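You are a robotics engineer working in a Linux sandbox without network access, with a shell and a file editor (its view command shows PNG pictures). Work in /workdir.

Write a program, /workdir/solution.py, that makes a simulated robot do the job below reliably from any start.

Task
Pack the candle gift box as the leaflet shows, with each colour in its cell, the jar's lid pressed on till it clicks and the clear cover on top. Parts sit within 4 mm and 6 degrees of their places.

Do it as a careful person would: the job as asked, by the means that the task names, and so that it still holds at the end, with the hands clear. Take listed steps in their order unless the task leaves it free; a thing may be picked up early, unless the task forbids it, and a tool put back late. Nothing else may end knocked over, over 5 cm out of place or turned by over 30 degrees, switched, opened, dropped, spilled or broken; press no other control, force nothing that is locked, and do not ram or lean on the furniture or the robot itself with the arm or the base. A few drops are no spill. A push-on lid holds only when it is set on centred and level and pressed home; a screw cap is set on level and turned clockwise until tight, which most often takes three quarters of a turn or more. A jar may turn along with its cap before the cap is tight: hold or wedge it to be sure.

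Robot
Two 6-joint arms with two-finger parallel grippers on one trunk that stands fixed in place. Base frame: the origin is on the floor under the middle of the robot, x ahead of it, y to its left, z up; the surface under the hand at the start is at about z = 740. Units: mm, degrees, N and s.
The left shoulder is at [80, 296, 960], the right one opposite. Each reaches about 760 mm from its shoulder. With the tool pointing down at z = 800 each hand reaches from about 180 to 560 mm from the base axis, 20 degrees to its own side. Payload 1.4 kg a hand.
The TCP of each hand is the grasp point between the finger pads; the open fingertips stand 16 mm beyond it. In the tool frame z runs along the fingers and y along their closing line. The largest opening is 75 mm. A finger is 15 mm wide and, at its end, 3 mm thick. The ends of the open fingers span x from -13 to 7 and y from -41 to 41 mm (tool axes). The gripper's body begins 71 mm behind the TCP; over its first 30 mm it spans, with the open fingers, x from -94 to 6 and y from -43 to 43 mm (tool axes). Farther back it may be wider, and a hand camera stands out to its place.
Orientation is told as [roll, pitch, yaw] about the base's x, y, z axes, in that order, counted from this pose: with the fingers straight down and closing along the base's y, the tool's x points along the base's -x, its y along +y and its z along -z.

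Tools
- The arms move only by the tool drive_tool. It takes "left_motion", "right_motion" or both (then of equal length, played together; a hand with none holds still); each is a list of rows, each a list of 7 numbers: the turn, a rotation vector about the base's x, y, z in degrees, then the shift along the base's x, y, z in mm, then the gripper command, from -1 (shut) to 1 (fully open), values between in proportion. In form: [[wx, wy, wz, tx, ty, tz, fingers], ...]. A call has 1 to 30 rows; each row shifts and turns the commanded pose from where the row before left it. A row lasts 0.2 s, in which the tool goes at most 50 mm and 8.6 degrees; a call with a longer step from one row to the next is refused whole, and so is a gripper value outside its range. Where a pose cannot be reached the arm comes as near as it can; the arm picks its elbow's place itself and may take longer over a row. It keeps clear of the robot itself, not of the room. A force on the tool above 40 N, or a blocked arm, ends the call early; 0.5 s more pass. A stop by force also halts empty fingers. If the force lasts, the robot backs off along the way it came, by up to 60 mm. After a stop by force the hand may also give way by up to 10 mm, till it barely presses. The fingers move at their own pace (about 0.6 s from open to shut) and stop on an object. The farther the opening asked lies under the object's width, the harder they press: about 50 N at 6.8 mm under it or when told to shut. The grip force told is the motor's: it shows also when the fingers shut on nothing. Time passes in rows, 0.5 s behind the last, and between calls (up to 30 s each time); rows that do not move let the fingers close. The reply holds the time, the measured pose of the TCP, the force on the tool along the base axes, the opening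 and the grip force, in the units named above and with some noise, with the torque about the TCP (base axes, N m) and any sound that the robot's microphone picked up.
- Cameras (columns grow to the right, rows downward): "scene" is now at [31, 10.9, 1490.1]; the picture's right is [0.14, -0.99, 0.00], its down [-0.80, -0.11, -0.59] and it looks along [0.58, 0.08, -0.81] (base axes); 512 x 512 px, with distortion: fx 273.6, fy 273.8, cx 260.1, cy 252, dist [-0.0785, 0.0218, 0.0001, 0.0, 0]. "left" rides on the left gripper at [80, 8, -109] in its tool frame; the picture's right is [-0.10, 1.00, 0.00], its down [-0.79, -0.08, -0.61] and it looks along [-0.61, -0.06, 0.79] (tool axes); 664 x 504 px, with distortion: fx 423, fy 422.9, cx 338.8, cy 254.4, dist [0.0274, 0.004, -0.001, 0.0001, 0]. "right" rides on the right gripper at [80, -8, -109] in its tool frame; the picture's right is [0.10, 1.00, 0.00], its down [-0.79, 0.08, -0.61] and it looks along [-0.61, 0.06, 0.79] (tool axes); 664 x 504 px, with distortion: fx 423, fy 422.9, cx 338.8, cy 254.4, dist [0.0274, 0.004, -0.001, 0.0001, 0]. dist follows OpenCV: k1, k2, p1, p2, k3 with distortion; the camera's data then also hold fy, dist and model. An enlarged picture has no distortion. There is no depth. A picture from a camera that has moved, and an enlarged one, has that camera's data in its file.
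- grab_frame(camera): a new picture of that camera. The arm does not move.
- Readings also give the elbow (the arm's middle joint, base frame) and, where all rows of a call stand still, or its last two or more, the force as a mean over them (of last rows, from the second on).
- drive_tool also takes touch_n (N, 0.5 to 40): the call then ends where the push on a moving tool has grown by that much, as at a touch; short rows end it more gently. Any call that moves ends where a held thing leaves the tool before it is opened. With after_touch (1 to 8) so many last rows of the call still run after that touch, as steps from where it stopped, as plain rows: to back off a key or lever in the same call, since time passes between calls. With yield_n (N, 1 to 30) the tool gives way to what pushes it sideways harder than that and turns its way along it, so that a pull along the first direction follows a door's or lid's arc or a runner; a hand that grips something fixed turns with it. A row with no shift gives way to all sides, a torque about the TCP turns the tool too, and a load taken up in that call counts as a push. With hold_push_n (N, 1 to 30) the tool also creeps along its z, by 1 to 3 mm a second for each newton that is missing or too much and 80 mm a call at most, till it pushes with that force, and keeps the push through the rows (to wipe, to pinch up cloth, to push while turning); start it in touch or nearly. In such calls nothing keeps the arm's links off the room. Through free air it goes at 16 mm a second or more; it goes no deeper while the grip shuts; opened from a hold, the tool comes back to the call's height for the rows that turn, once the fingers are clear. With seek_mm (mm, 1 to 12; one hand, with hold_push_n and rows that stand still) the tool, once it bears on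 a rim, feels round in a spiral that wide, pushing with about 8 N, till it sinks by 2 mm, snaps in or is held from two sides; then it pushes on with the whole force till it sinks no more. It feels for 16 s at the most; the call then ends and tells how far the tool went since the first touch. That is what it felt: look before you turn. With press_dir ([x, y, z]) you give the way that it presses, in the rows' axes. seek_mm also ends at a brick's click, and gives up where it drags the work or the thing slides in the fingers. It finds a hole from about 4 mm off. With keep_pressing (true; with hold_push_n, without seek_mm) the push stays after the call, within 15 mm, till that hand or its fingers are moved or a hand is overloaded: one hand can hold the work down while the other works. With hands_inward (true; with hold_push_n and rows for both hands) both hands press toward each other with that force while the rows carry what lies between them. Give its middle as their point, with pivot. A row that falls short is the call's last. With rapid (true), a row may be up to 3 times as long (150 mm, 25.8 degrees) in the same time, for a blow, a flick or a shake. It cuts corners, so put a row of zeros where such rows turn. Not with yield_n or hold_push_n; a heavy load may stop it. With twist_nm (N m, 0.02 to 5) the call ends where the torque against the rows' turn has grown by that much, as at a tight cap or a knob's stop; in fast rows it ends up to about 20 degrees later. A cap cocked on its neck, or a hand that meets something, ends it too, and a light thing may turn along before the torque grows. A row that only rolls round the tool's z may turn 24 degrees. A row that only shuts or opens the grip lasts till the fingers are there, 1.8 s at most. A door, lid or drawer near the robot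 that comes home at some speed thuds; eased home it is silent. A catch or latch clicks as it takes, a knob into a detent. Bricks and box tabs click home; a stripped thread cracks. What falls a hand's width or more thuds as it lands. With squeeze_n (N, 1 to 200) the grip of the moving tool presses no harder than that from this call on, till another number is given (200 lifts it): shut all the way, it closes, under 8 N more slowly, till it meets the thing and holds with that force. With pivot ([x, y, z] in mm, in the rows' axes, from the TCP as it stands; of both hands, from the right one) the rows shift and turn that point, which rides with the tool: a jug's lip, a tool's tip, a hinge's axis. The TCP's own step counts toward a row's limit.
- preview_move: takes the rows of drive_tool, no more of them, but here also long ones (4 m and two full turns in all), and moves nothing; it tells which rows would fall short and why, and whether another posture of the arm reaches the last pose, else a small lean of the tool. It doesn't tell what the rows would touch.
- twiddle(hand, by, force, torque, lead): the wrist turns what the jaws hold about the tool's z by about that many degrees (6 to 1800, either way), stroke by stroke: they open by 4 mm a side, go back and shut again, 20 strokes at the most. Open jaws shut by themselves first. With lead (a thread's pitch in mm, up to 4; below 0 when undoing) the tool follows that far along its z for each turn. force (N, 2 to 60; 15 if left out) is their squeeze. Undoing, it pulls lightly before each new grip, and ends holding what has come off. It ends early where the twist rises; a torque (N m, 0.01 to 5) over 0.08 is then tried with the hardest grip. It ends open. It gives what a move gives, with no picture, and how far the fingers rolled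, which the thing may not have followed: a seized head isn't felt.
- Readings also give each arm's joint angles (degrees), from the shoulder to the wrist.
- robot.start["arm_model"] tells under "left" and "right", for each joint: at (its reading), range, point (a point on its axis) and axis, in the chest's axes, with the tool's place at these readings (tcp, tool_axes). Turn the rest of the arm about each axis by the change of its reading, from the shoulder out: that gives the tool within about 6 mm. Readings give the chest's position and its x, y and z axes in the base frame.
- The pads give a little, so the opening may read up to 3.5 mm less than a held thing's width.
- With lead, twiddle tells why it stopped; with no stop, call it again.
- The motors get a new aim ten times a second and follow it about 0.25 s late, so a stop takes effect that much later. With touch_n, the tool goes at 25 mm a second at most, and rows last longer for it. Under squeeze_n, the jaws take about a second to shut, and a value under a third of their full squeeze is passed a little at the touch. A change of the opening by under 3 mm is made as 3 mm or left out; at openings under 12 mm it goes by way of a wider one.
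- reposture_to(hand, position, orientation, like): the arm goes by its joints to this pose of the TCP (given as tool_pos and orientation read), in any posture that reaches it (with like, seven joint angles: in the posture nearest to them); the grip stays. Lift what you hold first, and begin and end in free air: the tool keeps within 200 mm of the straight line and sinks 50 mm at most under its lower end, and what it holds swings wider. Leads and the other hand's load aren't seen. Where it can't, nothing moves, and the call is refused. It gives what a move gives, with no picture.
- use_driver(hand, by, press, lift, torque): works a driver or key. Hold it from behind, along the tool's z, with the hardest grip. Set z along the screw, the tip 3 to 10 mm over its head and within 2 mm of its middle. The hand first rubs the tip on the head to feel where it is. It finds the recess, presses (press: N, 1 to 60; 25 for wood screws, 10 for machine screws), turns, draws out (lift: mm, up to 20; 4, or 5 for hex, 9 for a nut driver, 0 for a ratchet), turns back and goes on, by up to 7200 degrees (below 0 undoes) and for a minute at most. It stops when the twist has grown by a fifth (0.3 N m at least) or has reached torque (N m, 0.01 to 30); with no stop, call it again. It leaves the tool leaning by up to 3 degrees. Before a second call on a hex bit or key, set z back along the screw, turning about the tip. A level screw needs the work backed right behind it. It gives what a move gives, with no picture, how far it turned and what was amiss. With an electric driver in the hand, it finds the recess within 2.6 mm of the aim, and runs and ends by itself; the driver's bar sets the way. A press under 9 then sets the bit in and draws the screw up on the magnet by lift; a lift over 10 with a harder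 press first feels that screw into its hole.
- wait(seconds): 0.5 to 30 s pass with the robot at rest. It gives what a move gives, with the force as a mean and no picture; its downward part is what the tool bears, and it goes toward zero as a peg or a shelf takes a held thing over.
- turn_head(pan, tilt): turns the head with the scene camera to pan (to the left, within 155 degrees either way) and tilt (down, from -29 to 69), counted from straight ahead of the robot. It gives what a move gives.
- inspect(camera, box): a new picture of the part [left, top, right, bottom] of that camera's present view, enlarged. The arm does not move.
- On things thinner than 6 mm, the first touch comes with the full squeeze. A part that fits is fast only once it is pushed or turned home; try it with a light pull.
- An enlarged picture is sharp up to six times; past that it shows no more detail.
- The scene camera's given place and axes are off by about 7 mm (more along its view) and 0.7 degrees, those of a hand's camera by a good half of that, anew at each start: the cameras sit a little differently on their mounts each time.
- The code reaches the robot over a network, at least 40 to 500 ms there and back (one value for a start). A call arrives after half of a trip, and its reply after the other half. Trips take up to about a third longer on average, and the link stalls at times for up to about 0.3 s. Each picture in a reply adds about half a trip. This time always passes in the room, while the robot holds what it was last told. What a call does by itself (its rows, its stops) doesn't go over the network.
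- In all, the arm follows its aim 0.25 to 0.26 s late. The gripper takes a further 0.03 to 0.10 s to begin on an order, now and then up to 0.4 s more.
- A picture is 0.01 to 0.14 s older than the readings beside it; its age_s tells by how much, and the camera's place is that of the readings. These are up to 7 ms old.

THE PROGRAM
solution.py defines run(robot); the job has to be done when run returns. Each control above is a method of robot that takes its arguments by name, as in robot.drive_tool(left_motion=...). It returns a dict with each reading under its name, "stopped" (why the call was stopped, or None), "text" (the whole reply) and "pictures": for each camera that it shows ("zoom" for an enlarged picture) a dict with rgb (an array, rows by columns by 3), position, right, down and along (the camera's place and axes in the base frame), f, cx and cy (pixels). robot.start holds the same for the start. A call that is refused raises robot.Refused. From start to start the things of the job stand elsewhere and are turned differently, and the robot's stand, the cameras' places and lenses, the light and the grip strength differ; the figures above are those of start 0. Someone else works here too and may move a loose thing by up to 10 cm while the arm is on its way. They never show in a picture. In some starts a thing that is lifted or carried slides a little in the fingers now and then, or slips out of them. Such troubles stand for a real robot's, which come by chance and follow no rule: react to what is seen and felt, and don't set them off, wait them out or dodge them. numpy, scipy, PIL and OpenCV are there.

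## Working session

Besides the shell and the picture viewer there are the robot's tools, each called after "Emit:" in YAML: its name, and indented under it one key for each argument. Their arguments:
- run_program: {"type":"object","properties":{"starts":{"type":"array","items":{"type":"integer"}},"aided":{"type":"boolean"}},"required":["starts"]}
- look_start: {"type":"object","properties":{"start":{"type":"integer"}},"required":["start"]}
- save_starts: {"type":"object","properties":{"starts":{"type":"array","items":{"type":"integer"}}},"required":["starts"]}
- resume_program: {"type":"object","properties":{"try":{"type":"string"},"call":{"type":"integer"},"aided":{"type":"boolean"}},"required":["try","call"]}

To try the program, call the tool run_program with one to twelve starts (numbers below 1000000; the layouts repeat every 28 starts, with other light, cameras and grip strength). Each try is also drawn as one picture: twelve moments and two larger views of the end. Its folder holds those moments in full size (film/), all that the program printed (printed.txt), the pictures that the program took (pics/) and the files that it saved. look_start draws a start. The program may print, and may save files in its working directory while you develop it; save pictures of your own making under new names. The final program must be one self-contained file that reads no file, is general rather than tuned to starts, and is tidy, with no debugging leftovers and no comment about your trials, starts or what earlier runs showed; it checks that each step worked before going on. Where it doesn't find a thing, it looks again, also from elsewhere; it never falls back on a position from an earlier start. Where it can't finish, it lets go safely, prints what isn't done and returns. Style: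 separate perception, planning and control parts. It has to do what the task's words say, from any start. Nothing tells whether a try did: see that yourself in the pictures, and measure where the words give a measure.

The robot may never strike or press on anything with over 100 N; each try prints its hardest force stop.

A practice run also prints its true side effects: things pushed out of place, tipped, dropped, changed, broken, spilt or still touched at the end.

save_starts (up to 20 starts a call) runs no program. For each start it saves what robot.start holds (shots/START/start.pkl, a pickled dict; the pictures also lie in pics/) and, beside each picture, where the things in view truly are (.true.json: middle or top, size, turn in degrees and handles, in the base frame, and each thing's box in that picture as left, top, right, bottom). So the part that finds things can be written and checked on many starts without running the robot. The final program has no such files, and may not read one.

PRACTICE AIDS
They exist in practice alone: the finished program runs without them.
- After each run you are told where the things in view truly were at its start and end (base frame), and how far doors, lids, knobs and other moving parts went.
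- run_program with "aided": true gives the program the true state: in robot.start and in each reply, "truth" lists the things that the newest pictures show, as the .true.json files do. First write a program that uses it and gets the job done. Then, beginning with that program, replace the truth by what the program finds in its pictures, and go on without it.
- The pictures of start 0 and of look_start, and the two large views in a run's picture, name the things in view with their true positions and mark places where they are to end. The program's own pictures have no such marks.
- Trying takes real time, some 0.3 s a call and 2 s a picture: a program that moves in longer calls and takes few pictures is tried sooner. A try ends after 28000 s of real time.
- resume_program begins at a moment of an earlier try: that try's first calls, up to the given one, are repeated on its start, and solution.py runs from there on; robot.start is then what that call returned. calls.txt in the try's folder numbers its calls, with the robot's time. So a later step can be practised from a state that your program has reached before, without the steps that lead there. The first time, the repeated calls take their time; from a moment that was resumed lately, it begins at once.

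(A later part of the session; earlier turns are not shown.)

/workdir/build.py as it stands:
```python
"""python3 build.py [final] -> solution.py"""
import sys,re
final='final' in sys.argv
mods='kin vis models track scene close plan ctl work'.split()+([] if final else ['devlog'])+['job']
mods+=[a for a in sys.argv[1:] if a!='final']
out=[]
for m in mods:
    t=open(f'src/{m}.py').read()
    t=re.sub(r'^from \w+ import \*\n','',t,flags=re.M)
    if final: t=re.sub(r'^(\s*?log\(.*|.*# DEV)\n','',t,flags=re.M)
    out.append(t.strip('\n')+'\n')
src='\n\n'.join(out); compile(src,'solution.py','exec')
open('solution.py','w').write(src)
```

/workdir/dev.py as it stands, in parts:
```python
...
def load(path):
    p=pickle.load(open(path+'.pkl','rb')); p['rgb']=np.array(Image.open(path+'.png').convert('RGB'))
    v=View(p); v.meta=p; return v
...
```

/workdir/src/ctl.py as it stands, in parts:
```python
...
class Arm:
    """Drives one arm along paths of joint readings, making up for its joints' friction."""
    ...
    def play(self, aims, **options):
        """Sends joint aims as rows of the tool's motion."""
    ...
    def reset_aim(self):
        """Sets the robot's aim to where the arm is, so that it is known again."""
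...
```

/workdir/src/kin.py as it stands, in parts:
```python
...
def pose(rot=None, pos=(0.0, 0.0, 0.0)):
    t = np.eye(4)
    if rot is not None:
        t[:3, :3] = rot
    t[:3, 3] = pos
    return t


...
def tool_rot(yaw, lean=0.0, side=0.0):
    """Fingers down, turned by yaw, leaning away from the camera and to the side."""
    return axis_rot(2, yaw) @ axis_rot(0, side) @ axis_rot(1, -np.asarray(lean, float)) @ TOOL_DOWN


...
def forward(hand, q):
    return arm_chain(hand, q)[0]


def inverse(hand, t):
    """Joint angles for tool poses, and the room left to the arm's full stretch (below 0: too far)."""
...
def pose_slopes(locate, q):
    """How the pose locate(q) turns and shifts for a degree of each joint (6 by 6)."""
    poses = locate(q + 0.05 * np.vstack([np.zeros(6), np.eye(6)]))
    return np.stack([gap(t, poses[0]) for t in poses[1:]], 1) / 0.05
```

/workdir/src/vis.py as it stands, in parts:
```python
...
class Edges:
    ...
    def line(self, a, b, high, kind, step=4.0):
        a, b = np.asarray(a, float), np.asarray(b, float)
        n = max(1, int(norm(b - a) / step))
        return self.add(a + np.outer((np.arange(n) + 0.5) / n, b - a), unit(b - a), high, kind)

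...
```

```bash
cd /workdir; cat src/track.py src/close.py src/devlog.py
```

```text
from models import *

# ---------------------------------------------------------------- perception: where a hand truly is


def camera_mount(hand):
    s = SIDE[hand]
    axes = np.array([[-0.0975 * s, -0.787, -0.6092], [0.9952, -0.077 * s, -0.0597 * s], [0.0, -0.6121, 0.7908]])
    u, _, vt = np.linalg.svd(axes)
    return pose(u @ vt, (80.0, 7.8 * s, -109.2))


class HandTracker:
    """Kalman filter for what separates a hand's true pose from its readings.

    State: joint offsets, a shift of the whole arm, the camera's error on its mount, and the
    joints' momentary slack, which is forgotten as the arm moves on.
    """

    OFFSETS, SHIFT, MOUNT, SLACK = slice(0, 6), slice(6, 9), slice(9, 15), slice(15, 21)
    SLACK_SPREAD = np.array([0.1, 0.15, 0.15, 0.2, 0.15, 0.15])

    def __init__(self, hand):
        self.hand = hand
        self.nominal = camera_mount(hand)
        self.x = np.zeros(21)
        spread = np.r_[1.1, 1.3, 1.0, 4.0, 3.0, 2.5, 13.0, 13.0, 8.0, 0.4, 0.4, 0.4, 3.5, 2.5, 4.5, self.SLACK_SPREAD]
        # The offsets turn the hand much but shift it little in the middle of its work.
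        usual = inverse(hand, pose(tool_rot(0), (400.0, 220.0 * SIDE[hand], 850.0)))[0]
        link = np.eye(21)
        link[self.SHIFT, self.OFFSETS] = -(forward(hand, usual + np.eye(6))[:, :3, 3] - forward(hand, usual)[:3, 3]).T
        self.cov = link @ np.diag(spread ** 2) @ link.T

    def tool(self, q, x=None):
        x = self.x if x is None else x
        t = forward(self.hand, np.asarray(q) + x[self.OFFSETS] + x[self.SLACK])
        t[..., :3, 3] += x[self.SHIFT]
        return t

    def chain(self, q):
        t, points = arm_chain(self.hand, np.asarray(q) + self.x[self.OFFSETS] + self.x[self.SLACK])
        t[..., :3, 3] += self.x[self.SHIFT]
        return t, points + self.x[self.SHIFT]

    def mount(self, x=None):
        return nudged(self.nominal, (self.x if x is None else x)[self.MOUNT])

    def camera(self, q, x=None):
        return self.tool(q, x) @ self.mount(x)

    def solve(self, tools):
        """The readings at which the hand truly has these poses, and the room left to the limits."""
        tools = np.array(tools, float)
        tools[..., :3, 3] -= self.x[self.SHIFT]
        q, stretch = inverse(self.hand, tools)
        q = q - self.x[self.OFFSETS] - self.x[self.SLACK]
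        return q, np.minimum(stretch, joint_room(q))

    def moved(self, degrees):
        keep = math.exp(-degrees / 25.0)
        self.x[self.SLACK] *= keep
        self.cov[self.SLACK] *= keep
        self.cov[:, self.SLACK] *= keep
        self.cov[self.SLACK, self.SLACK] += np.diag(self.SLACK_SPREAD ** 2 * (1 - keep ** 2))

    def linearised(self, locate):
        """The pose locate(state), its slope over the state, and its covariance."""
        now = locate(self.x)
        slope = np.stack([gap(locate(self.x + 0.01 * e), now) / 0.01 for e in np.eye(len(self.x))], 1)
        return now, slope, slope @ self.cov @ slope.T + np.diag([1e-4] * 3 + [1e-3] * 3)

    def absorb(self, slope, spread, fit):
        inverse_spread = np.linalg.inv(spread)
        gain = self.cov @ slope.T @ inverse_spread
        self.x = self.x + gain @ fit.x
        self.cov = self.cov - gain @ (spread - np.linalg.inv(inverse_spread + fit.info)) @ gain.T
        self.cov = (self.cov + self.cov.T) / 2

    def learn_mount(self, view, opening):
        """Finds the camera's place on the hand from the outline of the open fingers."""
        now, slope, spread = self.linearised(self.mount)
        sight = Sight(view, lambda eye: finger_edges(opening), lambda x: inv(nudged(now, x)), 1.5)
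        starts = [np.r_[0, 0, 0, now[:3, :3] @ np.cross(np.radians(w), [0, 0, -150])]
                  for w in best_shifts(sight, np.zeros(6), 30, 3)]
        fits = [fit_edges([sight], x, spread, (16, 10, 6, 3, 2, 2)) for x in starts]
        fit = max(fits, key=lambda f: f.score, default=None)
        if fit is None or fit.share < 0.6:
            return False
        self.absorb(slope, spread, fit)
        return True

    def block_hand(self, view, opening):
        to_camera = inv(self.mount())
        rail = np.array([[x, y, z] for x in (-20, 8) for y in (-75, 75) for z in (-58, -90)], float)
        block_out(view, [apply(to_camera, s) for s in finger_solids(opening) + [rail]])

    def block_arm(self, view, q, opening):
        """Marks what the arm hides in a picture of the head camera."""
        tool, joints = self.chain(q)
        ball = np.vstack([axis_rot(2, np.arange(0, 360, 45))[:, :, 0] * r + UP * z for r, z in ((0.7, -0.7), (1, 0), (0.7, 0.7))])
        body = np.array([[x, y, z] for x in (-94, 6) for y in (-48, 48) for z in (-56, -125)], float)
        rail = np.array([[x, y, z] for x in (-90, 6) for y in (-opening / 2 - 30, opening / 2 + 30) for z in (-56, -80)], float)
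        lens = apply(self.mount(), (0, 0, -10))
        pieces = finger_solids(opening) + [body, rail, lens + 20 * ball, np.vstack([lens + 8 * ball, (-20, 0, -140) + 8 * ball])]
        wrist = np.vstack([apply(tool, (-44, 0, -110)), joints[::-1]])
        links = [np.vstack([a + 52 * ball, b + 52 * ball]) for a, b in zip(wrist, wrist[1:4])]
        block_out(view, [apply(inv(view.camera), s) for s in [apply(tool, piece) for piece in pieces] + links], 3)

    def learn_pose(self, view, q, things):
        """Corrects the state from known things (model, pose) in a picture taken at the readings q."""
        now, slope, spread = self.linearised(lambda x: self.camera(q, x))
        sights = [Sight(view, model, lambda x, t=t: inv(nudged(now, x)) @ t, 1.6) for model, t in things]
        lever = np.hstack([np.cross(np.eye(3), 200 * now[:3, 2]).T * math.pi / 180, np.eye(3)])
        blur = math.sqrt(np.trace(lever @ spread @ lever.T)) * view.focal[0] / 200
        fit = fit_edges(sights, np.zeros(6), spread, (6, 4, 2.5, 2, 2))
        if blur > 4 or fit.share < 0.5:
            turns = (-6, -3, 0, 3, 6) if blur > 15 else (0,)
            starts = best_shifts(sights[0], np.zeros(6), int(np.clip(2.5 * blur, 20, 130)), 8 if blur > 15 else 3, turns)
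            reaches = (20, 12, 8, 5, 3, 2, 2) if blur > 15 else (12, 8, 5, 3, 2, 2)
            fits = [fit_edges(sights, np.r_[-now[:3, :3] @ w, 0, 0, 0], spread, reaches) for w in starts]
            fit = max(fits + [fit], key=lambda f: f.score - f.surprise)
        good = fit.score > 35 and fit.share > (0.55 if blur > 15 else 0.35) and fit.surprise < 60
        log("   learn", view.name, good, "blur %.1f score %.0f share %.2f surprise %.1f" % (blur, fit.score, fit.share, fit.surprise), fit.x)
        if good:
            self.absorb(slope, spread, fit)
        view.camera = self.camera(q)
        return good
from scene import *

# ---------------------------------------------------------------- perception: parts at and in the hand


def landmarks(scene, skip=None):
    """The things by which a hand finds its true pose: the box, the dividers and the bare jar in its cell."""
    parts = [p for p in scene.parts if p is not skip and (p.kind in CARDS or p.kind == "jar" and skip and skip.kind == "lid")]
    return [(scene.box_model(), scene.box)] + [(scene.visible(p)(p.pose), p.pose) for p in parts if scene.in_box(p.middle, 170)]


def sight_part(scene, part, view, doubt=1.0):
    """Measures a part in a picture of the hand's camera; tells whether it is there."""
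    if part.kind in CARDS:
        spread = np.array([0.5, 0.5, 0.8, 3, 3, 2])
    elif part.kind == "cover":
        spread = np.array([1.2, 1.2, 2, 5, 5, 3])
    elif tilt_of(part.pose) < 2.5:
        spread = np.array([0.6, 0.6, 8, 5, 5, 2])
    else:
        spread = np.array([8, 8, 8, 5, 5, 3.5])
    start, middle = part.pose, apply(part.pose, UP * part.size[2] * 0.7)
    sight = Sight(view, scene.visible(part)(start), lambda x: inv(view.camera) @ part.nudged(start, x), 1.6)
    starts = [np.zeros(6)]
    for turn in best_shifts(sight, starts[0], int(40 * doubt), 3):
        pixel = view.project(exp_rot(turn) @ apply(inv(view.camera), middle))
        starts.append(np.r_[0, 0, 0, view.on_level(pixel, middle[2]) - middle])
    if part.kind == "lid" and spread[0] > 1 and doubt >= 1:
        out = scene.board_depth(middle)[1]
        starts += [x + np.r_[np.cross(UP, out) * tilt, 0, 0, 0] for x in starts[:2] for tilt in (-10, 10)]
    fits = [fit_edges([sight], x, spread * doubt, (10, 6, 4, 2.5, 2)) for x in starts]
    fit = max(fits, key=lambda f: f.share - 0.004 * f.surprise)
    log("   sight", view.name, part.name, "score %.0f share %.2f surprise %.1f" % (fit.score, fit.share, fit.surprise), fit.x)
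    if fit.share < 0.33 or fit.score < 12 or fit.surprise > 60:
        return False
    part.pose = part.nudged(start, fit.x)
    return True


class Load:
    """A part between the fingers, and its pose in the tool frame."""

    def __init__(self, part, held):
        self.part = part
        if part.kind in CARDS:
            normal = held[:3, 1] * np.sign(held[1, 1])
            turn = np.cross(normal, (0, 1, 0))
        else:
            turn = np.cross(held[:3, 2], unit(held[:3, 2] * (1, 0, 1)))
        held = pose(exp_rot(np.degrees(turn))) @ held
        self.held = self.seat = shifted(held, (0, -held[1, 3], 0))

    def block(self, view, mount):
        if self.part.kind != "cover":
            block_out(view, [apply(inv(mount) @ self.held, self.part.corners())], 6)

    def measure(self, scene, tracker, q, close, far=None):
        """Finds how the part sits, from the hand's picture and the head's; `seat` also takes up the hand's own error."""
        part, tool, to_camera = self.part, tracker.tool(q), inv(tracker.mount())

        def held(x):
            return pose(exp_rot(x[:3]), x[3:6]) @ self.held

        sights = [Sight(close, part.edges, lambda x: to_camera @ held(x), 2.5)]
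        if far is not None:
            model = scene.visible(part)(tool @ self.held)
            sights.append(Sight(far, model, lambda x: inv(far.camera) @ nudged(tool, x[6:]) @ held(x)))
        steady = {"short": (0.3, 1, 0.3, 1.2, 0.3, 1), "long": (0.3, 1, 0.3, 1.2, 0.3, 1), "cover": (1, 1.5, 2, 2, 0.7, 2)}
        spread = np.r_[steady.get(part.kind, (2, 3, 2, 2, 0.6, 2)), 0.15, 0.15, 0.15, 0.5, 0.5, 0.5]
        fit = fit_edges(sights, np.zeros(12), spread, (8, 5, 3, 2, 2))
        slides = [(0, 0, 0)] + [tuple(sign * step) for step in np.diag([8.0, 5.0, 5.0]) for sign in (1, -1)]
        spread[[1, 3, 5]] = 6, 5, 5
        for turn, x, z in slides:
            other = fit_edges(sights, np.r_[0, turn, 0, x, 0, z, np.zeros(6)], spread, (14, 8, 5, 3, 2, 2))
            if other.share - 0.003 * other.surprise > fit.share - 0.003 * fit.surprise + 0.03:
                fit = other
        log("   load", close.name, far and far.name, "score %.0f share %.2f surprise %.1f" % (fit.score, fit.share, fit.surprise), fit.x)
        if fit.share < 0.3:
            return False
        self.held, self.seat = held(fit.x), inv(tool) @ nudged(tool, fit.x[6:]) @ held(fit.x)
        return True
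from work import *
import pickle, copy
from PIL import Image
np.set_printoptions(precision=2,suppress=True,linewidth=200)
class DEV:
    n=0; tag=''; arms={}; scene=None; truth=None; alltruth={}; last={}
    def report():
        sc=DEV.scene; tr=DEV.alltruth.get('survey')
        log('SURVEY',len(sc.parts),'box',sc.box[:2,3],'%.2f'%yaw_of(sc.box))
        for p in sc.parts:
            loc=inv(sc.box)@p.pose; key=id(p)
            if key not in DEV.last or norm(DEV.last[key]-loc[:3,3])>1 or p.share<ENOUGH[p.kind]+.07:
                log('     ',p.name,loc[:3,3],'tilt %.1f yaw %.1f share %.2f'%(tilt_of(loc),yaw_of(loc),p.share))
            DEV.last[key]=loc[:3,3]
    def finish():
        pickle.dump(PLAYS,open('plays.pkl','wb'))
def dev_state():
    return {h:dict(q=a.q.copy(),x=a.tracker.x.copy(),cov=a.tracker.cov.copy(),opening=a.opening,aim=a.aim.copy(),clock=a.reply['clock'],
                   load=a.load and (a.load.part.kind,a.load.part.colour,a.load.held.copy())) for h,a in DEV.arms.items()}
def scene_state():
    s=DEV.scene
    return s and dict(box=s.box,board=s.board,leaflet=s.leaflet,error=s.error,balance=s.balance,scheme=s.scheme,clicked=s.clicked,parts=[(p.kind,p.colour,p.pose.copy()) for p in s.parts])
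def take_picture(robot,camera,box=None):
    r=robot.grab_frame(camera=camera) if box is None else robot.inspect(camera=camera,box=[int(v) for v in box])
    p=dict(list(r['pictures'].values())[0]); v=View(p)
    name='v%03d_%s%s_%s'%(DEV.n,camera[0],'' if box is None else 'z',DEV.tag); DEV.n+=1
    Image.fromarray(p.pop('rgb')).save(name+'.png',compress_level=1)
    p.update(cam=camera,box=box,truth=r.get('truth'),arms=dev_state(),scene=scene_state())
    pickle.dump(p,open(name+'.pkl','wb')); v.name=name[:4]
    return v
LOG=open('log.txt','w',buffering=1)
def log(*a): print(*a,file=LOG)
PLAYS=[]
_play=Arm.play
def _logged_play(self,aims,**o):
    q0=self.q.copy(); a0=self.aim.copy()
    try: _play(self,aims,**o)
    finally:
        PLAYS.append(dict(hand=self.hand,q0=q0,aim0=a0,aims=np.atleast_2d(aims).copy(),q=self.q.copy(),lead=self.lead.copy(),F=self.force.copy(),clock=self.reply['clock'],tag=DEV.tag,w=self.opening,n=DEV.n))
        ex=[l for l in self.reply['text'].split('\n') if l.strip() and not l.startswith(('left','right','chest','clock','head'))]
        if ex: log('      TEXT',*ex)
Arm.play=_logged_play
```

```bash
cd /workdir; cat src/plan.py
```

```text
from scene import *

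# ---------------------------------------------------------------- planning: room to move

PARK = np.array([-24.0, -22.0, 80.0, 64.0, 95.0, 3.0])
FAR = 40.0


class Block:
    def __init__(self, frame, low, high):
        low, high = np.asarray(low, float), np.asarray(high, float)
        middle = frame @ pose(None, (low + high) / 2)
        self.back, self.half = inv(middle), (high - low) / 2
        self.middle, self.extent = middle[:3, 3], np.abs(middle[:3, :3]) @ self.half

    def excess(self, local):
        return np.abs(local) - self.half

    def distance(self, points):
        over = self.excess(apply(self.back, points))
        return np.sqrt((np.maximum(over, 0) ** 2).sum(-1)) + np.minimum(over.max(-1), 0)


class Drum(Block):
    """A round thing that widens evenly from its foot to its top."""

    def __init__(self, frame, foot, top, height):
        super().__init__(frame, (-top, -top, 0), (top, top, height))
        self.foot, self.top = foot, top

    def excess(self, local):
        radius = np.interp(local[..., 2], [-self.half[2], self.half[2]], [self.foot, self.top])
        return np.stack([np.hypot(local[..., 0], local[..., 1]) - radius, np.abs(local[..., 2]) - self.half[2]], -1)


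def solids_of(part, place=None):
    place = part.pose if place is None else place
    if part.kind in ROUND:
        return [Drum(place, 17 if part.kind == "tulip" else 23, part.size[0], part.size[2])]
    body = [Block(place, part.size * (-1, -1, 0), part.size)]
    return body + [Block(place, (-37, -10, 72), (37, 10, KNOT_TOP))] * (part.kind == "cover")


def obstacles_in(scene, skip=None):
    """The furniture, the robot's trunk and all parts but one."""
    base = np.eye(4)
    found = [Block(base, (150, -900, 700), (1200, 900, TABLE_Z)), Block(base, (-100, -100, 0), (85, 100, 1500)),
             Block(scene.board, (*-BOARD_HALF, TABLE_Z - BOARD_Z), (*BOARD_HALF, 0)),
             Block(scene.board, (-500, 650, -10), (600, 700, 700)),
             Block(scene.leaflet, (-8, -LEAFLET_HALF, -30), (LEAFLET_HEIGHT, LEAFLET_HALF, 4))]
    found += [Block(scene.board, (x - 5, 96, 0), (x + 5, 215, 13)) for x in (-30, 100)]
    found += [Block(scene.box, *block) for block in box_blocks()]
    return found + [solid for part in scene.parts if part is not skip for solid in solids_of(part)]


def shell_points(low, high, spacing):
    """Points on the faces of a block."""
    axes = [np.linspace(a, b, max(2, math.ceil((b - a) / spacing) + 1)) for a, b in zip(low, high)]
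    grid = np.stack(np.meshgrid(*axes), -1).reshape(-1, 3)
    return grid[((grid == low) | (grid == high)).any(1)]


def skin_of(part):
    """Points on a part, in its own frame."""
    if part.kind in ROUND:
        return np.vstack([part.corners(), [0, 0, 0]])
    return shell_points(part.size * (-1, -1, 0), part.size, 12 if part.kind in CARDS else 24)


def finger_hull(opening):
    """Points (x, y, z, padding) on the fingers, in the tool frame."""
    levels = [-55.0, -41.0, -28.0, -15.0, -3.0, 6.0, FINGER_TIP]
    rows = []
    for z in (FINGER_TIP, 11, 6, 1, -4, -10, -16, -24, -32, -42, -55):
        back = np.interp(z, levels, [-68, -57, -45, -33, -20.6, -13.6, -4.5])
        thick = np.interp(z, levels, [24, 20, 14, 8.6, 6, 4.4, 3])
        for x in np.linspace(back, FINGER_FRONT, 3 if z > 0 else 4):
            rows += [[x, sign * (opening / 2 + y), z, 0] for sign in (1, -1) for y in (0, thick)]
    return np.array(rows, float)


def body_hull():
    """The same for the gripper's body, the wrist and the camera on its stalk."""
    rows = [[*point, 7] for point in shell_points((-92, -46, -100), (4, 46, -70), 24) if point[2] > -80 or point[0] % 96 == 4]
    rows += [[-44, 0, -130, 52], [-44, 0, -170, 52]] + [[x, 0, -128, 16] for x in (20, 40, 60)]
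    return np.array(rows + [[87, y, -118, 25] for y in (-8, 8)], float)


def hand_hull(opening, load=()):
    return np.vstack([finger_hull(opening), body_hull()] + [[*point, 0] for point in load])


def clearance(tools, hull, obstacles):
    """The least distance between the hull at each pose and any obstacle, up to FAR."""
    tools = np.asarray(tools).reshape(-1, 4, 4)
    points = (hull[:, :3] @ tools[:, :3, :3].transpose(0, 2, 1) + tools[:, None, :3, 3]).reshape(-1, 3)
    pads = np.tile(hull[:, 3], len(tools))
    least, reach = np.full(len(points), FAR), pads + FAR
    x, y, z = np.ascontiguousarray(points.T)
    for obstacle in obstacles if len(tools) else ():
        near = np.flatnonzero(z - reach < obstacle.middle[2] + obstacle.extent[2])
        for axis, values in enumerate((x, y)):
            near = near[np.abs(values[near] - obstacle.middle[axis]) - reach[near] < obstacle.extent[axis]]
        least[near] = np.minimum(least[near], obstacle.distance(points[near]) - pads[near])
    return least.reshape(len(tools), len(hull)).min(1)


def raised(tracker, q, height, inward=0.0):
    """Readings that put the tool higher and nearer to the shoulder, as far as the joints allow."""
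    tool = tracker.tool(q)
    back = unit((arm_root(tracker.hand) - tool[:3, 3]) * [1, 1, 0])
    lifted = tracker.solve(shifted(tool, UP * height + back * inward))[0]
    return np.clip(lifted, JOINT_LOW + 2, JOINT_HIGH - 2) if height or inward else q


def route(tracker, start, goal, hull, obstacles):
    """A path of readings over the obstacles, and how far it falls short of the wanted room."""
    ends = tracker.tool(np.array([start, goal]))
    room = clearance(ends, hull, obstacles)
    level = ends[:, 2, 3].max()
    best = None
    for height, inward in ((None, 0), (0, 0), (25, 0), (50, 0), (80, 0), (120, 20), (120, 80), (180, 60)):
        stops = [start, goal]
        if height is not None:
            stops[1:1] = [raised(tracker, q, level + height - t[2, 3], inward) for q, t in zip(stops, ends)]
        path = np.vstack([np.linspace(a, b, 2 + int(np.abs(b - a).max() / 2))[1:] for a, b in zip(stops, stops[1:])])
        tools = tracker.tool(path)
        away = np.array([[norm(g[3:]) + 2 * norm(g[:3]) for g in (gap(t, end) for end in ends)] for t in tools])
        wanted = np.minimum((room - 1 + 0.25 * away).min(1), 28)
        lack = float((wanted - clearance(tools, hull, obstacles)).max())
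        if best is None or lack < best[1] - 1:
            best = path, lack
        if lack <= 0:
            break
    return best


# ---------------------------------------------------------------- planning: grasps and transfers

# How deep the fingers reach, what they read on the part, their squeeze, their openings to let go and
# to approach, and the height from which the part is brought down.
Grip = namedtuple("Grip", "depth width squeeze release approach hover")
GRIPS = {"short": Grip(15, 2.2, 200, 14, 22, 46), "long": Grip(15, 2.2, 200, 14, 22, 46), "jar": Grip(15, 45.6, 40, 55, 70, 46),
         "lid": Grip(7.5, 45, 200, 55, 70, 32), "tulip": Grip(17, 42, 35, 53, 68, 46), "cover": Grip(13, 19.2, 200, 33, 45, 66)}
# One pick and place: the tool's pose at the pick, and the part's pose at the end.
Leg = namedtuple("Leg", "cost hand part pick drop")
EXTRA_LEG, NEVER = 22.0, 1e4
PAD = np.array([[x, 0, z] for z in np.linspace(-20, FINGER_TIP, 37)
                for x in np.linspace(np.interp(z, [-28, -15, -3, 6, FINGER_TIP], [-45, -33, -20.6, -13.6, -4.5]), FINGER_FRONT, 9)])


def top_grasp(lean, top, depth):
    """The tool pose at which the pads reach that deep below a point, centred on it."""
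    rot = tool_rot(0, lean)
    pad = PAD @ rot.T
    low = pad[:, 2].min()
    return pose(rot, np.subtract(top, [pad[pad[:, 2] < low + depth, 0].mean(), 0, low + depth]))


def grasps_of(part, lying=False):
    """Tool poses in the part's frame, by variant and by turn about the part's axis, and each variant's cost."""
    depth, top = GRIPS[part.kind].depth, KNOT_TOP if part.kind == "cover" else part.size[2]
    leans = (-55, -48, -40, -30, -20, -10, 0, 10, 18, 25, 31, 37, 43, 49, 55)
    offsets = (-64, -48, -14, 0, 14, 48, 64) if part.kind == "short" else range(-60, 61, 15) if part.kind == "long" else (0,)
    variants = [(top_grasp(lean, (offset, 0, top), depth), 0.08 * abs(offset) + lean ** 2 / (100 if part.kind == "lid" else 250))
                for lean in leans for offset in offsets]
    if lying:
        rots = [tool_rot(0, sign * lean) for sign in (1, -1) for lean in (65, 75, 85, 95, 105, 115, 122, 128, 133, 138)]
        variants = [(pose(rot, UP * height - rot @ (0, 0, 9)), (38 - height) / 2) for rot in rots for height in (38, 28)]
    turns = np.array([pose(axis_rot(2, yaw)) for yaw in range(0, 360, 10 if part.kind in ROUND else 180)])
    return np.array([turns @ grasp for grasp, _ in variants]), np.array([cost for _, cost in variants])


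def phase_of(place):
    """The turn about a tilted part's axis that brings its y axis level."""
    return math.degrees(math.atan2(place[2, 1], place[2, 0])) if tilt_of(place) > 3 else 0.0


class Planner:
    """Chooses hand, grasp and, where one pick is not enough, a spot to set a part down on the way."""

    def __init__(self, scene, trackers, part):
        self.scene, self.trackers, self.part = scene, trackers, part
        self.obstacles = obstacles_in(scene, part)
        self.grasps, self.extra = grasps_of(part)
        self.opening = GRIPS[part.kind].release + 2
        self.tables = {}

    def costs(self, hand, place, rough=False):
        """What each grasp costs with the part at this place; rough costs leave the obstacles out."""
        key = hand, place.tobytes(), rough, len(self.grasps)
        if key in self.tables:
            return self.tables[key]
        tools = place @ self.grasps
        if rough:
            q, room = self.trackers[hand].solve(tools)
            above = tools.copy()
            above[..., 2, 3] += GRIPS[self.part.kind].hover
            room = np.minimum(room, self.trackers[hand].solve(above)[1] + 2)
            sideways = np.degrees(np.arcsin(np.abs(tools[..., 2, 1])))
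            cost = 30 * np.exp(-np.maximum(room, 0) / 8) + 0.02 * np.abs(q[..., 5]) + 0.05 * np.abs(q[..., 4] - 90) + 0.5 * sideways
            cost = cost + self.extra[:, None] + NEVER * ((room < 3) | (tools[..., 2, 2] > -0.5) | (sideways > 20))
        else:
            cost = self.costs(hand, place, True).copy()
            able = cost < NEVER
            fingers = clearance(tools[able], finger_hull(self.opening), self.obstacles)
            body = clearance(tools[able], body_hull(), self.obstacles + solids_of(self.part, place))
            cost[able] += 25 * np.exp(-np.maximum(fingers, 0) / 3) + 25 * np.exp(-np.maximum(body, 0) / 7)
            cost[able] += NEVER * ((fingers < 1.2) | (body < 1))
        self.tables[key] = cost
        return cost

    def leg(self, start, end, rough=False, lobes=False, turn=True):
        """The cheapest single pick that takes the part from one pose to another, or to its like."""
        spin = pose(axis_rot(2, phase_of(start)))
        count = self.grasps.shape[1]
        apart = np.subtract.outer(np.arange(count), np.arange(count))
        pairing = 10.0 * lobes * (apart % 6 != 0) + NEVER * (not turn) * (apart != 0)
        best = None
        for hand in self.trackers:
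            if self.costs(hand, start @ spin, True).min() + self.costs(hand, end @ spin, True).min() > NEVER:
                continue
            total = self.costs(hand, start @ spin, rough)[:, :, None] + self.costs(hand, end @ spin, rough)[:, None] + pairing
            v, i, j = np.unravel_index(total.argmin(), total.shape)
            if total[v, i, j] < (best.cost if best else NEVER):
                pick = start @ spin @ self.grasps[v, i]
                best = Leg(total[v, i, j], hand, self.part, pick, end @ spin @ self.grasps[v, j] @ inv(pick) @ start)
        return best

    def spots(self):
        """Free places on the board where the part can stand."""
        if self.part.kind in CARDS:
            return []
        if self.part.kind == "cover":
            places = [pose(axis_rot(2, yaw), (x, y, 0)) for x in (-30, 20) for y in (-300, -250, 325) for yaw in range(0, 180, 30)]
        else:
            places = [pose(None, (x, y, 0)) for x in (-112, -60, 0, 60) for y in range(-390, 400, 30)]
        places = np.array([self.scene.board @ place for place in places])
        hull = np.array([[*point, 0] for point in skin_of(self.part)])
        above = [o for o in self.obstacles if o.middle[2] + o.extent[2] > BOARD_Z + 1]
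        free = clearance(places, hull, above) > (8 if self.part.kind == "cover" else 16)
        held_up = [min(self.scene.board_depth(p)[0] for p in apply(place, self.part.corners())) > 0 for place in places]
        return list(places[free & held_up])

    def by_way_of(self, spots, cost_on, turn=True, count=10):
        """The best first leg to one of the spots; cost_on(spot, rough) is the cost from there on."""
        def trip(spot, rough):
            first = self.leg(self.part.pose, spot, rough, turn=turn)
            if first is None:
                return Leg(NEVER, *[None] * 4)
            return first._replace(cost=first.cost + EXTRA_LEG + cost_on(spot, rough) + 0.01 * norm((spot - self.part.pose)[:3, 3]))

        best = None
        for tried, (bound, i) in enumerate(sorted((trip(spot, True).cost, i) for i, spot in enumerate(spots))):
            if bound >= (best.cost if best else NEVER) or tried >= (count if best else 6 * count):
                break
            leg = trip(spots[i], False)
            best = leg if leg.cost < (best.cost if best else NEVER) else best
        return best

    def towards(self, goal):
        """The next leg on the part's way to its goal, or None."""
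        def cost_of(leg):
            return leg.cost if leg else NEVER

        part = self.part
        if tilt_of(part.pose) > 45:
            return self.by_way_of(self.spots(), lambda spot, rough: 0.0) or self.turn_lying()
        direct = None
        if part.kind != "lid" or tilt_of(part.pose) < 3 and self.scene.board_depth(part.middle)[0] > 0:
            direct = self.leg(part.pose, goal, lobes=part.kind == "tulip")
        if direct and direct.cost < EXTRA_LEG + 25:
            return direct
        detour = self.by_way_of(self.spots(), lambda spot, rough: min(cost_of(self.leg(spot, goal, rough)), 500))
        return min(direct, detour, key=cost_of)

    def turn_lying(self):
        """A leg that lays a toppled part down again with a heading from which it can be stood up."""
        part, upright = self.part, Planner(self.scene, self.trackers, self.part)
        stands = self.spots()[::3]
        self.grasps, self.extra = grasps_of(part, lying=True)
        height = part.pose[2, 3] - self.scene.ground(part.middle) + BOARD_Z
        spots = []
        for stand in stands:
            for turn in axis_rot(2, np.arange(0, 360, 30)) @ part.pose[:3, :3]:
                spots.append(pose(turn, [*(stand[:2, 3] - turn[:2, 2] * part.size[2] / 2), height]))

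        def cost_on(spot, rough):
            legs = [upright.leg(spot, stand, rough) for stand in stands[::3]]
            return min([leg.cost for leg in legs if leg] + [NEVER])
        return self.by_way_of(spots, cost_on, turn=False)
```

```bash
cd /workdir; cat > src/p9.py <<'EOF'
from job import *
def run(robot):
    rec=[]; rng=np.random.default_rng(1)
    a=Arm(robot,'left'); a.reset_aim()
    def P(aims,tag):
        q0=a.q.copy(); a0=a.aim.copy(); a.play(aims)
        rec.append(dict(tag=tag,q0=q0,aim0=a0,aims=np.atleast_2d(aims).copy(),q=a.q.copy(),F=np.array(a.reply['left_contact_force']),T=np.array(a.reply['left_wrist_torque']),clock=a.reply['clock'],text=a.reply['text'] if len(rec)<3 else ''))
    try:
        c=inverse('left',pose(tool_rot(-30,20),(470,110,900)))[0]
        P(np.linspace(a.aim,c,10)[1:],'go'); P([c,c,c],'go')
        E=np.eye(6)
        for j,amp,st in ((1,3.0,.25),(2,3.0,.25),(3,1.6,.16),(0,1.0,.1),(4,1.4,.14)):
            for v in np.r_[np.arange(st,amp+.01,st),np.arange(amp-st,-amp-.01,-st),np.arange(-amp+st,.01,st)]:
                P([c+E[j]*v]*2,'ramp%d'%j)
        for j in (1,2):
            for sgn in (1,-1):
                for amp in (1.2,1.5,1.8,2.1,2.4,2.7,3.0,3.5):
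                    b=a.aim.copy(); q0=a.q.copy()
                    P([b+E[j]*sgn*amp,b,b],'pulse%d'%j)
                    b=b+(a.q-q0); P([b,b],'rest')
        for k in range(16):
            b=c+rng.normal(size=6)*1.0
            f=np.array([.5,1.7,1.3,.9,.8,.7])
            if k<8: seq=[b+f*s*(-1)**i for i,s in enumerate(np.linspace(2.2,.8,10))]
            else: seq=[b+f*s*(-1)**(i//2) for i,s in enumerate(np.linspace(1.8,.6,16))]
            P(seq+[b,b,b],'dither%d'%(k//8))
        for n in (1,2,4,8,16):
            for rep in range(2):
                for sgn in (1,-1):
                    b=c+sgn*np.array([1.5,2.5,2.5,2,2,2])*[1,1,-1 if rep else 1,1,1,1]
                    P(list(np.linspace(a.aim,b,n+1)[1:])+[b,b],'move%d'%n); P([b,b],'after')
        for xyz,yaw,lean in (((350,250,850),0,0),((520,60,880),-40,40),((420,0,870),-60,20),((450,420,860),20,10),((300,300,1000),0,0)):
            b=inverse('left',pose(tool_rot(yaw,lean),xyz))[0]
            P(np.linspace(a.aim,b,12)[1:],'go')
            for s in (1,-1,1,-1):
                e=b+s*np.array([1.5,2.5,2.5,2,2,2]); P(list(np.linspace(a.aim,e,5)[1:])+[e,e,e],'pose')
    finally:
        pickle.dump(rec,open('rec.pkl','wb'))
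EOF
python3 build.py p9
```

```text
(no output)
```

Emit:
run_program:
  starts: [0,3]

```text
start 0: the program ran to its end; ended at 546 s after 364 calls; force stops 0; side effects: none; picture: runs/014_start0/film.png
truly, at the start (base frame, mm): short card divider middle [483.0, 245.0, 766.0], turned 0.0 degrees; short card divider middle [483.0, 212.0, 766.0], turned 0.0 degrees; long card divider middle [483.0, 179.0, 766.0], turned 0.0 degrees; long card divider middle [483.0, 146.0, 766.0], turned 0.0 degrees; pink tulip gift candle middle [534.0, -355.0, 776.0], turned 131.0 degrees; pink tulip gift candle middle [327.0, -172.0, 776.0], turned 146.0 degrees; green tulip gift candle middle [342.0, 179.0, 776.0], turned -109.0 degrees; green tulip gift candle middle [369.0, -352.0, 776.0], turned 131.0 degrees; orange tulip gift candle middle [508.0, -228.0, 776.0], turned -141.0 degrees; orange tulip gift candle middle [342.0, -32.0, 776.0], turned 176.0 degrees; blue tulip gift candle middle [311.0, -279.0, 776.0], turned 117.0 degrees; blue tulip gift candle middle [518.0, -135.0, 776.0], turned -90.0 degrees; white jar candle middle [403.0, -194.0, 773.0], turned -4.0 degrees; clear box cover middle [412.0, 436.0, 794.0], turned 82.0 degrees; wooden jar lid middle [438.0, -360.0, 757.0], turned 90.0 degrees; gift box board middle [448.0, 40.0, 751.0], turned -90.0 degrees
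truly, at the end (base frame, mm): short card divider middle [483.0, 245.0, 766.0], turned 0.0 degrees; short card divider middle [483.0, 212.0, 766.0], turned 0.0 degrees; long card divider middle [483.0, 179.0, 766.0], turned 0.0 degrees; long card divider middle [483.0, 146.0, 766.0], turned 0.0 degrees; pink tulip gift candle middle [534.0, -355.0, 776.0], turned 131.0 degrees; pink tulip gift candle middle [327.0, -172.0, 776.0], turned 146.0 degrees; green tulip gift candle middle [342.0, 179.0, 776.0], turned -109.0 degrees; green tulip gift candle middle [369.0, -352.0, 776.0], turned 131.0 degrees; orange tulip gift candle middle [508.0, -228.0, 776.0], turned -141.0 degrees; orange tulip gift candle middle [342.0, -32.0, 776.0], turned 176.0 degrees; blue tulip gift candle middle [311.0, -279.0, 776.0], turned 117.0 degrees; blue tulip gift candle middle [518.0, -135.0, 776.0], turned -90.0 degrees; white jar candle middle [403.0, -194.0, 773.0], turned -4.0 degrees; clear box cover middle [410.0, 436.0, 794.0], turned 82.0 degrees; wooden jar lid middle [438.0, -360.0, 757.0], turned 90.0 degrees; gift box board middle [448.0, 40.0, 751.0], turned -90.0 degrees

start 3: the program ran to its end; ended at 497 s after 364 calls; force stops 0; side effects: none; picture: runs/014_start3/film.png
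truly, at the start (base frame, mm): short card divider middle [483.0, 195.0, 766.0], turned 0.0 degrees; short card divider middle [483.0, 162.0, 766.0], turned 0.0 degrees; long card divider middle [483.0, 129.0, 766.0], turned 0.0 degrees; long card divider middle [483.0, 96.0, 766.0], turned 0.0 degrees; pink tulip gift candle middle [410.0, -185.0, 776.0], turned -39.0 degrees; pink tulip gift candle middle [275.0, -100.0, 767.0], turned -166.0 degrees; green tulip gift candle middle [280.0, -199.0, 767.0], turned -152.0 degrees; green tulip gift candle middle [349.0, -277.0, 776.0], turned 22.0 degrees; orange tulip gift candle middle [456.0, -418.0, 776.0], turned -90.0 degrees; orange tulip gift candle middle [381.0, -438.0, 776.0], turned -56.0 degrees; blue tulip gift candle middle [277.0, -398.0, 767.0], turned -153.0 degrees; blue tulip gift candle middle [514.0, -305.0, 776.0], turned 112.0 degrees; white jar candle middle [438.0, -261.0, 773.0], turned -90.0 degrees; clear box cover middle [481.0, 360.0, 794.0], turned 157.0 degrees; wooden jar lid middle [542.0, -413.0, 757.0], turned 131.0 degrees
truly, at the end (base frame, mm): short card divider middle [483.0, 195.0, 766.0], turned 0.0 degrees; short card divider middle [483.0, 162.0, 766.0], turned 0.0 degrees; long card divider middle [483.0, 129.0, 766.0], turned 0.0 degrees; long card divider middle [483.0, 96.0, 766.0], turned 0.0 degrees; pink tulip gift candle middle [410.0, -185.0, 776.0], turned -39.0 degrees; pink tulip gift candle middle [275.0, -100.0, 767.0], turned -166.0 degrees; green tulip gift candle middle [280.0, -199.0, 767.0], turned -152.0 degrees; green tulip gift candle middle [349.0, -277.0, 776.0], turned 22.0 degrees; orange tulip gift candle middle [456.0, -418.0, 776.0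], turned -90.0 degrees; orange tulip gift candle middle [381.0, -438.0, 776.0], turned -56.0 degrees; blue tulip gift candle middle [277.0, -398.0, 767.0], turned -153.0 degrees; blue tulip gift candle middle [514.0, -305.0, 776.0], turned 112.0 degrees; white jar candle middle [438.0, -261.0, 773.0], turned -90.0 degrees; clear box cover middle [481.0, 360.0, 794.0], turned 157.0 degrees; wooden jar lid middle [542.0, -413.0, 757.0], turned 131.0 degrees; gift box board middle [448.0, -10.0, 751.0], turned -90.0 degrees
```

```bash
cd /workdir; cat > /tmp/f1.py <<'EOF'
import sys,pickle; sys.path.insert(0,'src')
from kin import *
np.set_printoptions(precision=2,suppress=True,linewidth=200)
from PIL import Image, ImageDraw
K=np.array([80,80,80,20,10,10.])
def tau(r):
    S=pose_slopes(lambda q:forward('left',q),r['q'])
    return S[:3].T@r['T']+np.degrees(S[3:]).T@r['F']/1000
im=Image.new('RGB',(1500,900),'white'); d=ImageDraw.Draw(im)
for row,st in enumerate((0,3)):
    rec=pickle.load(open(f'runs/014_start{st}/rec.pkl','rb'))
    c=rec[1]['aims'][-1]
    if row==0: print(rec[1]['text'],c)
    for col,j in enumerate((1,2,3,0,4)):
        R=[r for r in rec if r['tag']=='ramp%d'%j]
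        A=np.array([r['aims'][-1]-c for r in R]); Q=np.array([r['q']-c for r in R]); T=np.array([np.degrees(tau(r)/K) for r in R])
        s=140/np.abs(A[:,j]).max()
        x0,y0=col*300,row*450+225
        d.line([x0,y0,x0+300,y0],fill='gray'); d.text((x0+5,y0-220),'J%d start %d  scale %.1f'%(j+1,st,np.abs(A[:,j]).max()),fill='black')
        for arr,cl in ((A[:,j],'black'),(Q[:,j],'red'),(T[:,j],'blue'),(A[:,j]-Q[:,j]-T[:,j],'green')):
            pts=[(x0+5+i*290/len(arr),y0-v*s) for i,v in enumerate(arr)]; d.line(pts,fill=cl)
            for p in pts: d.ellipse([p[0]-1,p[1]-1,p[0]+1,p[1]+1],fill=cl)
        print(st,j+1,'other joints moved',np.ptp(Q,axis=0),'sag mean',(A-Q-T).mean(0),'sd',(A-Q-T).std(0))
im.save('/tmp/o.png')
EOF
python3 /tmp/f1.py
```

```text
clock: 4.9
left_tool_pos: [464.5, 115.5, 903.3]
left_orientation: [0.4, -19.3, -29.4]
left_contact_force: [-5.0, 1.1, -0.7]
left_mean force: [-4.97, 2.09, -0.92]
left_wrist_torque: [0.04, 0.06, 0.03]
left_grip_width: 74.9
left_gripper_force: 0.0
left_joint angles: [24.5, 31.4, 0.0, 81.6, 47.7, 88.8, -4.6]
left_elbow: [203.0, 235.0, 1185.2]
right_tool_pos: [280.9, -432.0, 1010.3]
right_orientation: [-0.3, 1.0, -0.7]
right_contact_force: [-0.1, -0.1, 0.4]
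right_mean force: [0.17, -0.25, -0.1]
right_wrist_torque: [0.02, 0.0, -0.01]
right_grip_width: 74.9
right_gripper_force: 0.0
right_joint angles: [-26.2, 6.2, 0.0, 91.3, 83.3, 90.7, -25.5]
right_elbow: [104.0, -321.1, 1221.9]
left joints allow a turn about the tool's z of: [110.0, -120.0]
chest position: [-0.1, -0.1, 960.0]
chest axes: [[1.0, 0.0, 0.0], [0.0, 1.0, 0.0], [0.0, 0.0, 1.0]]
head pan, tilt: [8.0, 54.1] [24.68 32.64 80.57 46.87 88.18 -5.  ]
0 2 other joints moved [0.14 3.09 0.76 0.34 0.41 0.21] sag mean [ 0.14 -0.43 -0.9  -0.92 -0.53 -0.48] sd [0.15 1.27 0.67 1.85 0.53 0.18]
0 3 other joints moved [0.16 0.3  4.16 0.13 0.13 0.17] sag mean [ 0.06  0.62 -0.49 -1.39 -0.23 -0.39] sd [0.15 0.45 1.26 1.55 0.44 0.19]
0 4 other joints moved [0.16 0.21 0.2  2.65 0.13 0.13] sag mean [ 0.05  0.6   0.11 -0.16 -0.25 -0.17] sd [0.15 0.3  0.41 1.42 0.49 0.18]
0 1 other joints moved [1.18 0.12 0.13 0.89 0.16 0.16] sag mean [-0.04  0.31 -0.18  0.2  -0.06 -0.19] sd [0.41 0.18 0.21 0.85 0.52 0.16]
0 5 other joints moved [0.22 0.13 0.14 0.11 1.62 0.1 ] sag mean [ 0.29  0.33 -0.07  0.08 -0.29  0.02] sd [0.16 0.2  0.31 0.77 0.82 0.15]
3 2 other joints moved [0.29 3.48 1.35 0.41 0.2  0.16] sag mean [-0.26 -0.51 -0.75 -0.76 -0.45  0.35] sd [0.2  1.22 0.78 1.99 0.44 0.18]
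3 3 other joints moved [0.2  0.55 4.64 0.18 0.21 0.2 ] sag mean [-0.14  0.75 -0.64 -1.53 -0.29  0.11] sd [0.15 0.54 1.21 1.67 0.4  0.18]
3 4 other joints moved [0.13 0.23 0.21 2.44 0.11 0.1 ] sag mean [-0.06  0.6  -0.18 -0.71 -0.38  0.17] sd [0.16 0.26 0.35 1.3  0.5  0.23]
3 1 other joints moved [1.4  0.18 0.15 0.31 0.16 0.13] sag mean [-0.02  0.44 -0.15  0.39 -0.38  0.14] sd [0.38 0.23 0.25 0.67 0.58 0.2 ]
3 5 other joints moved [0.23 0.1  0.15 0.41 1.4  0.11] sag mean [ 0.27  0.28 -0.23 -0.38 -0.26  0.15] sd [0.19 0.22 0.31 0.88 0.81 0.17]
```

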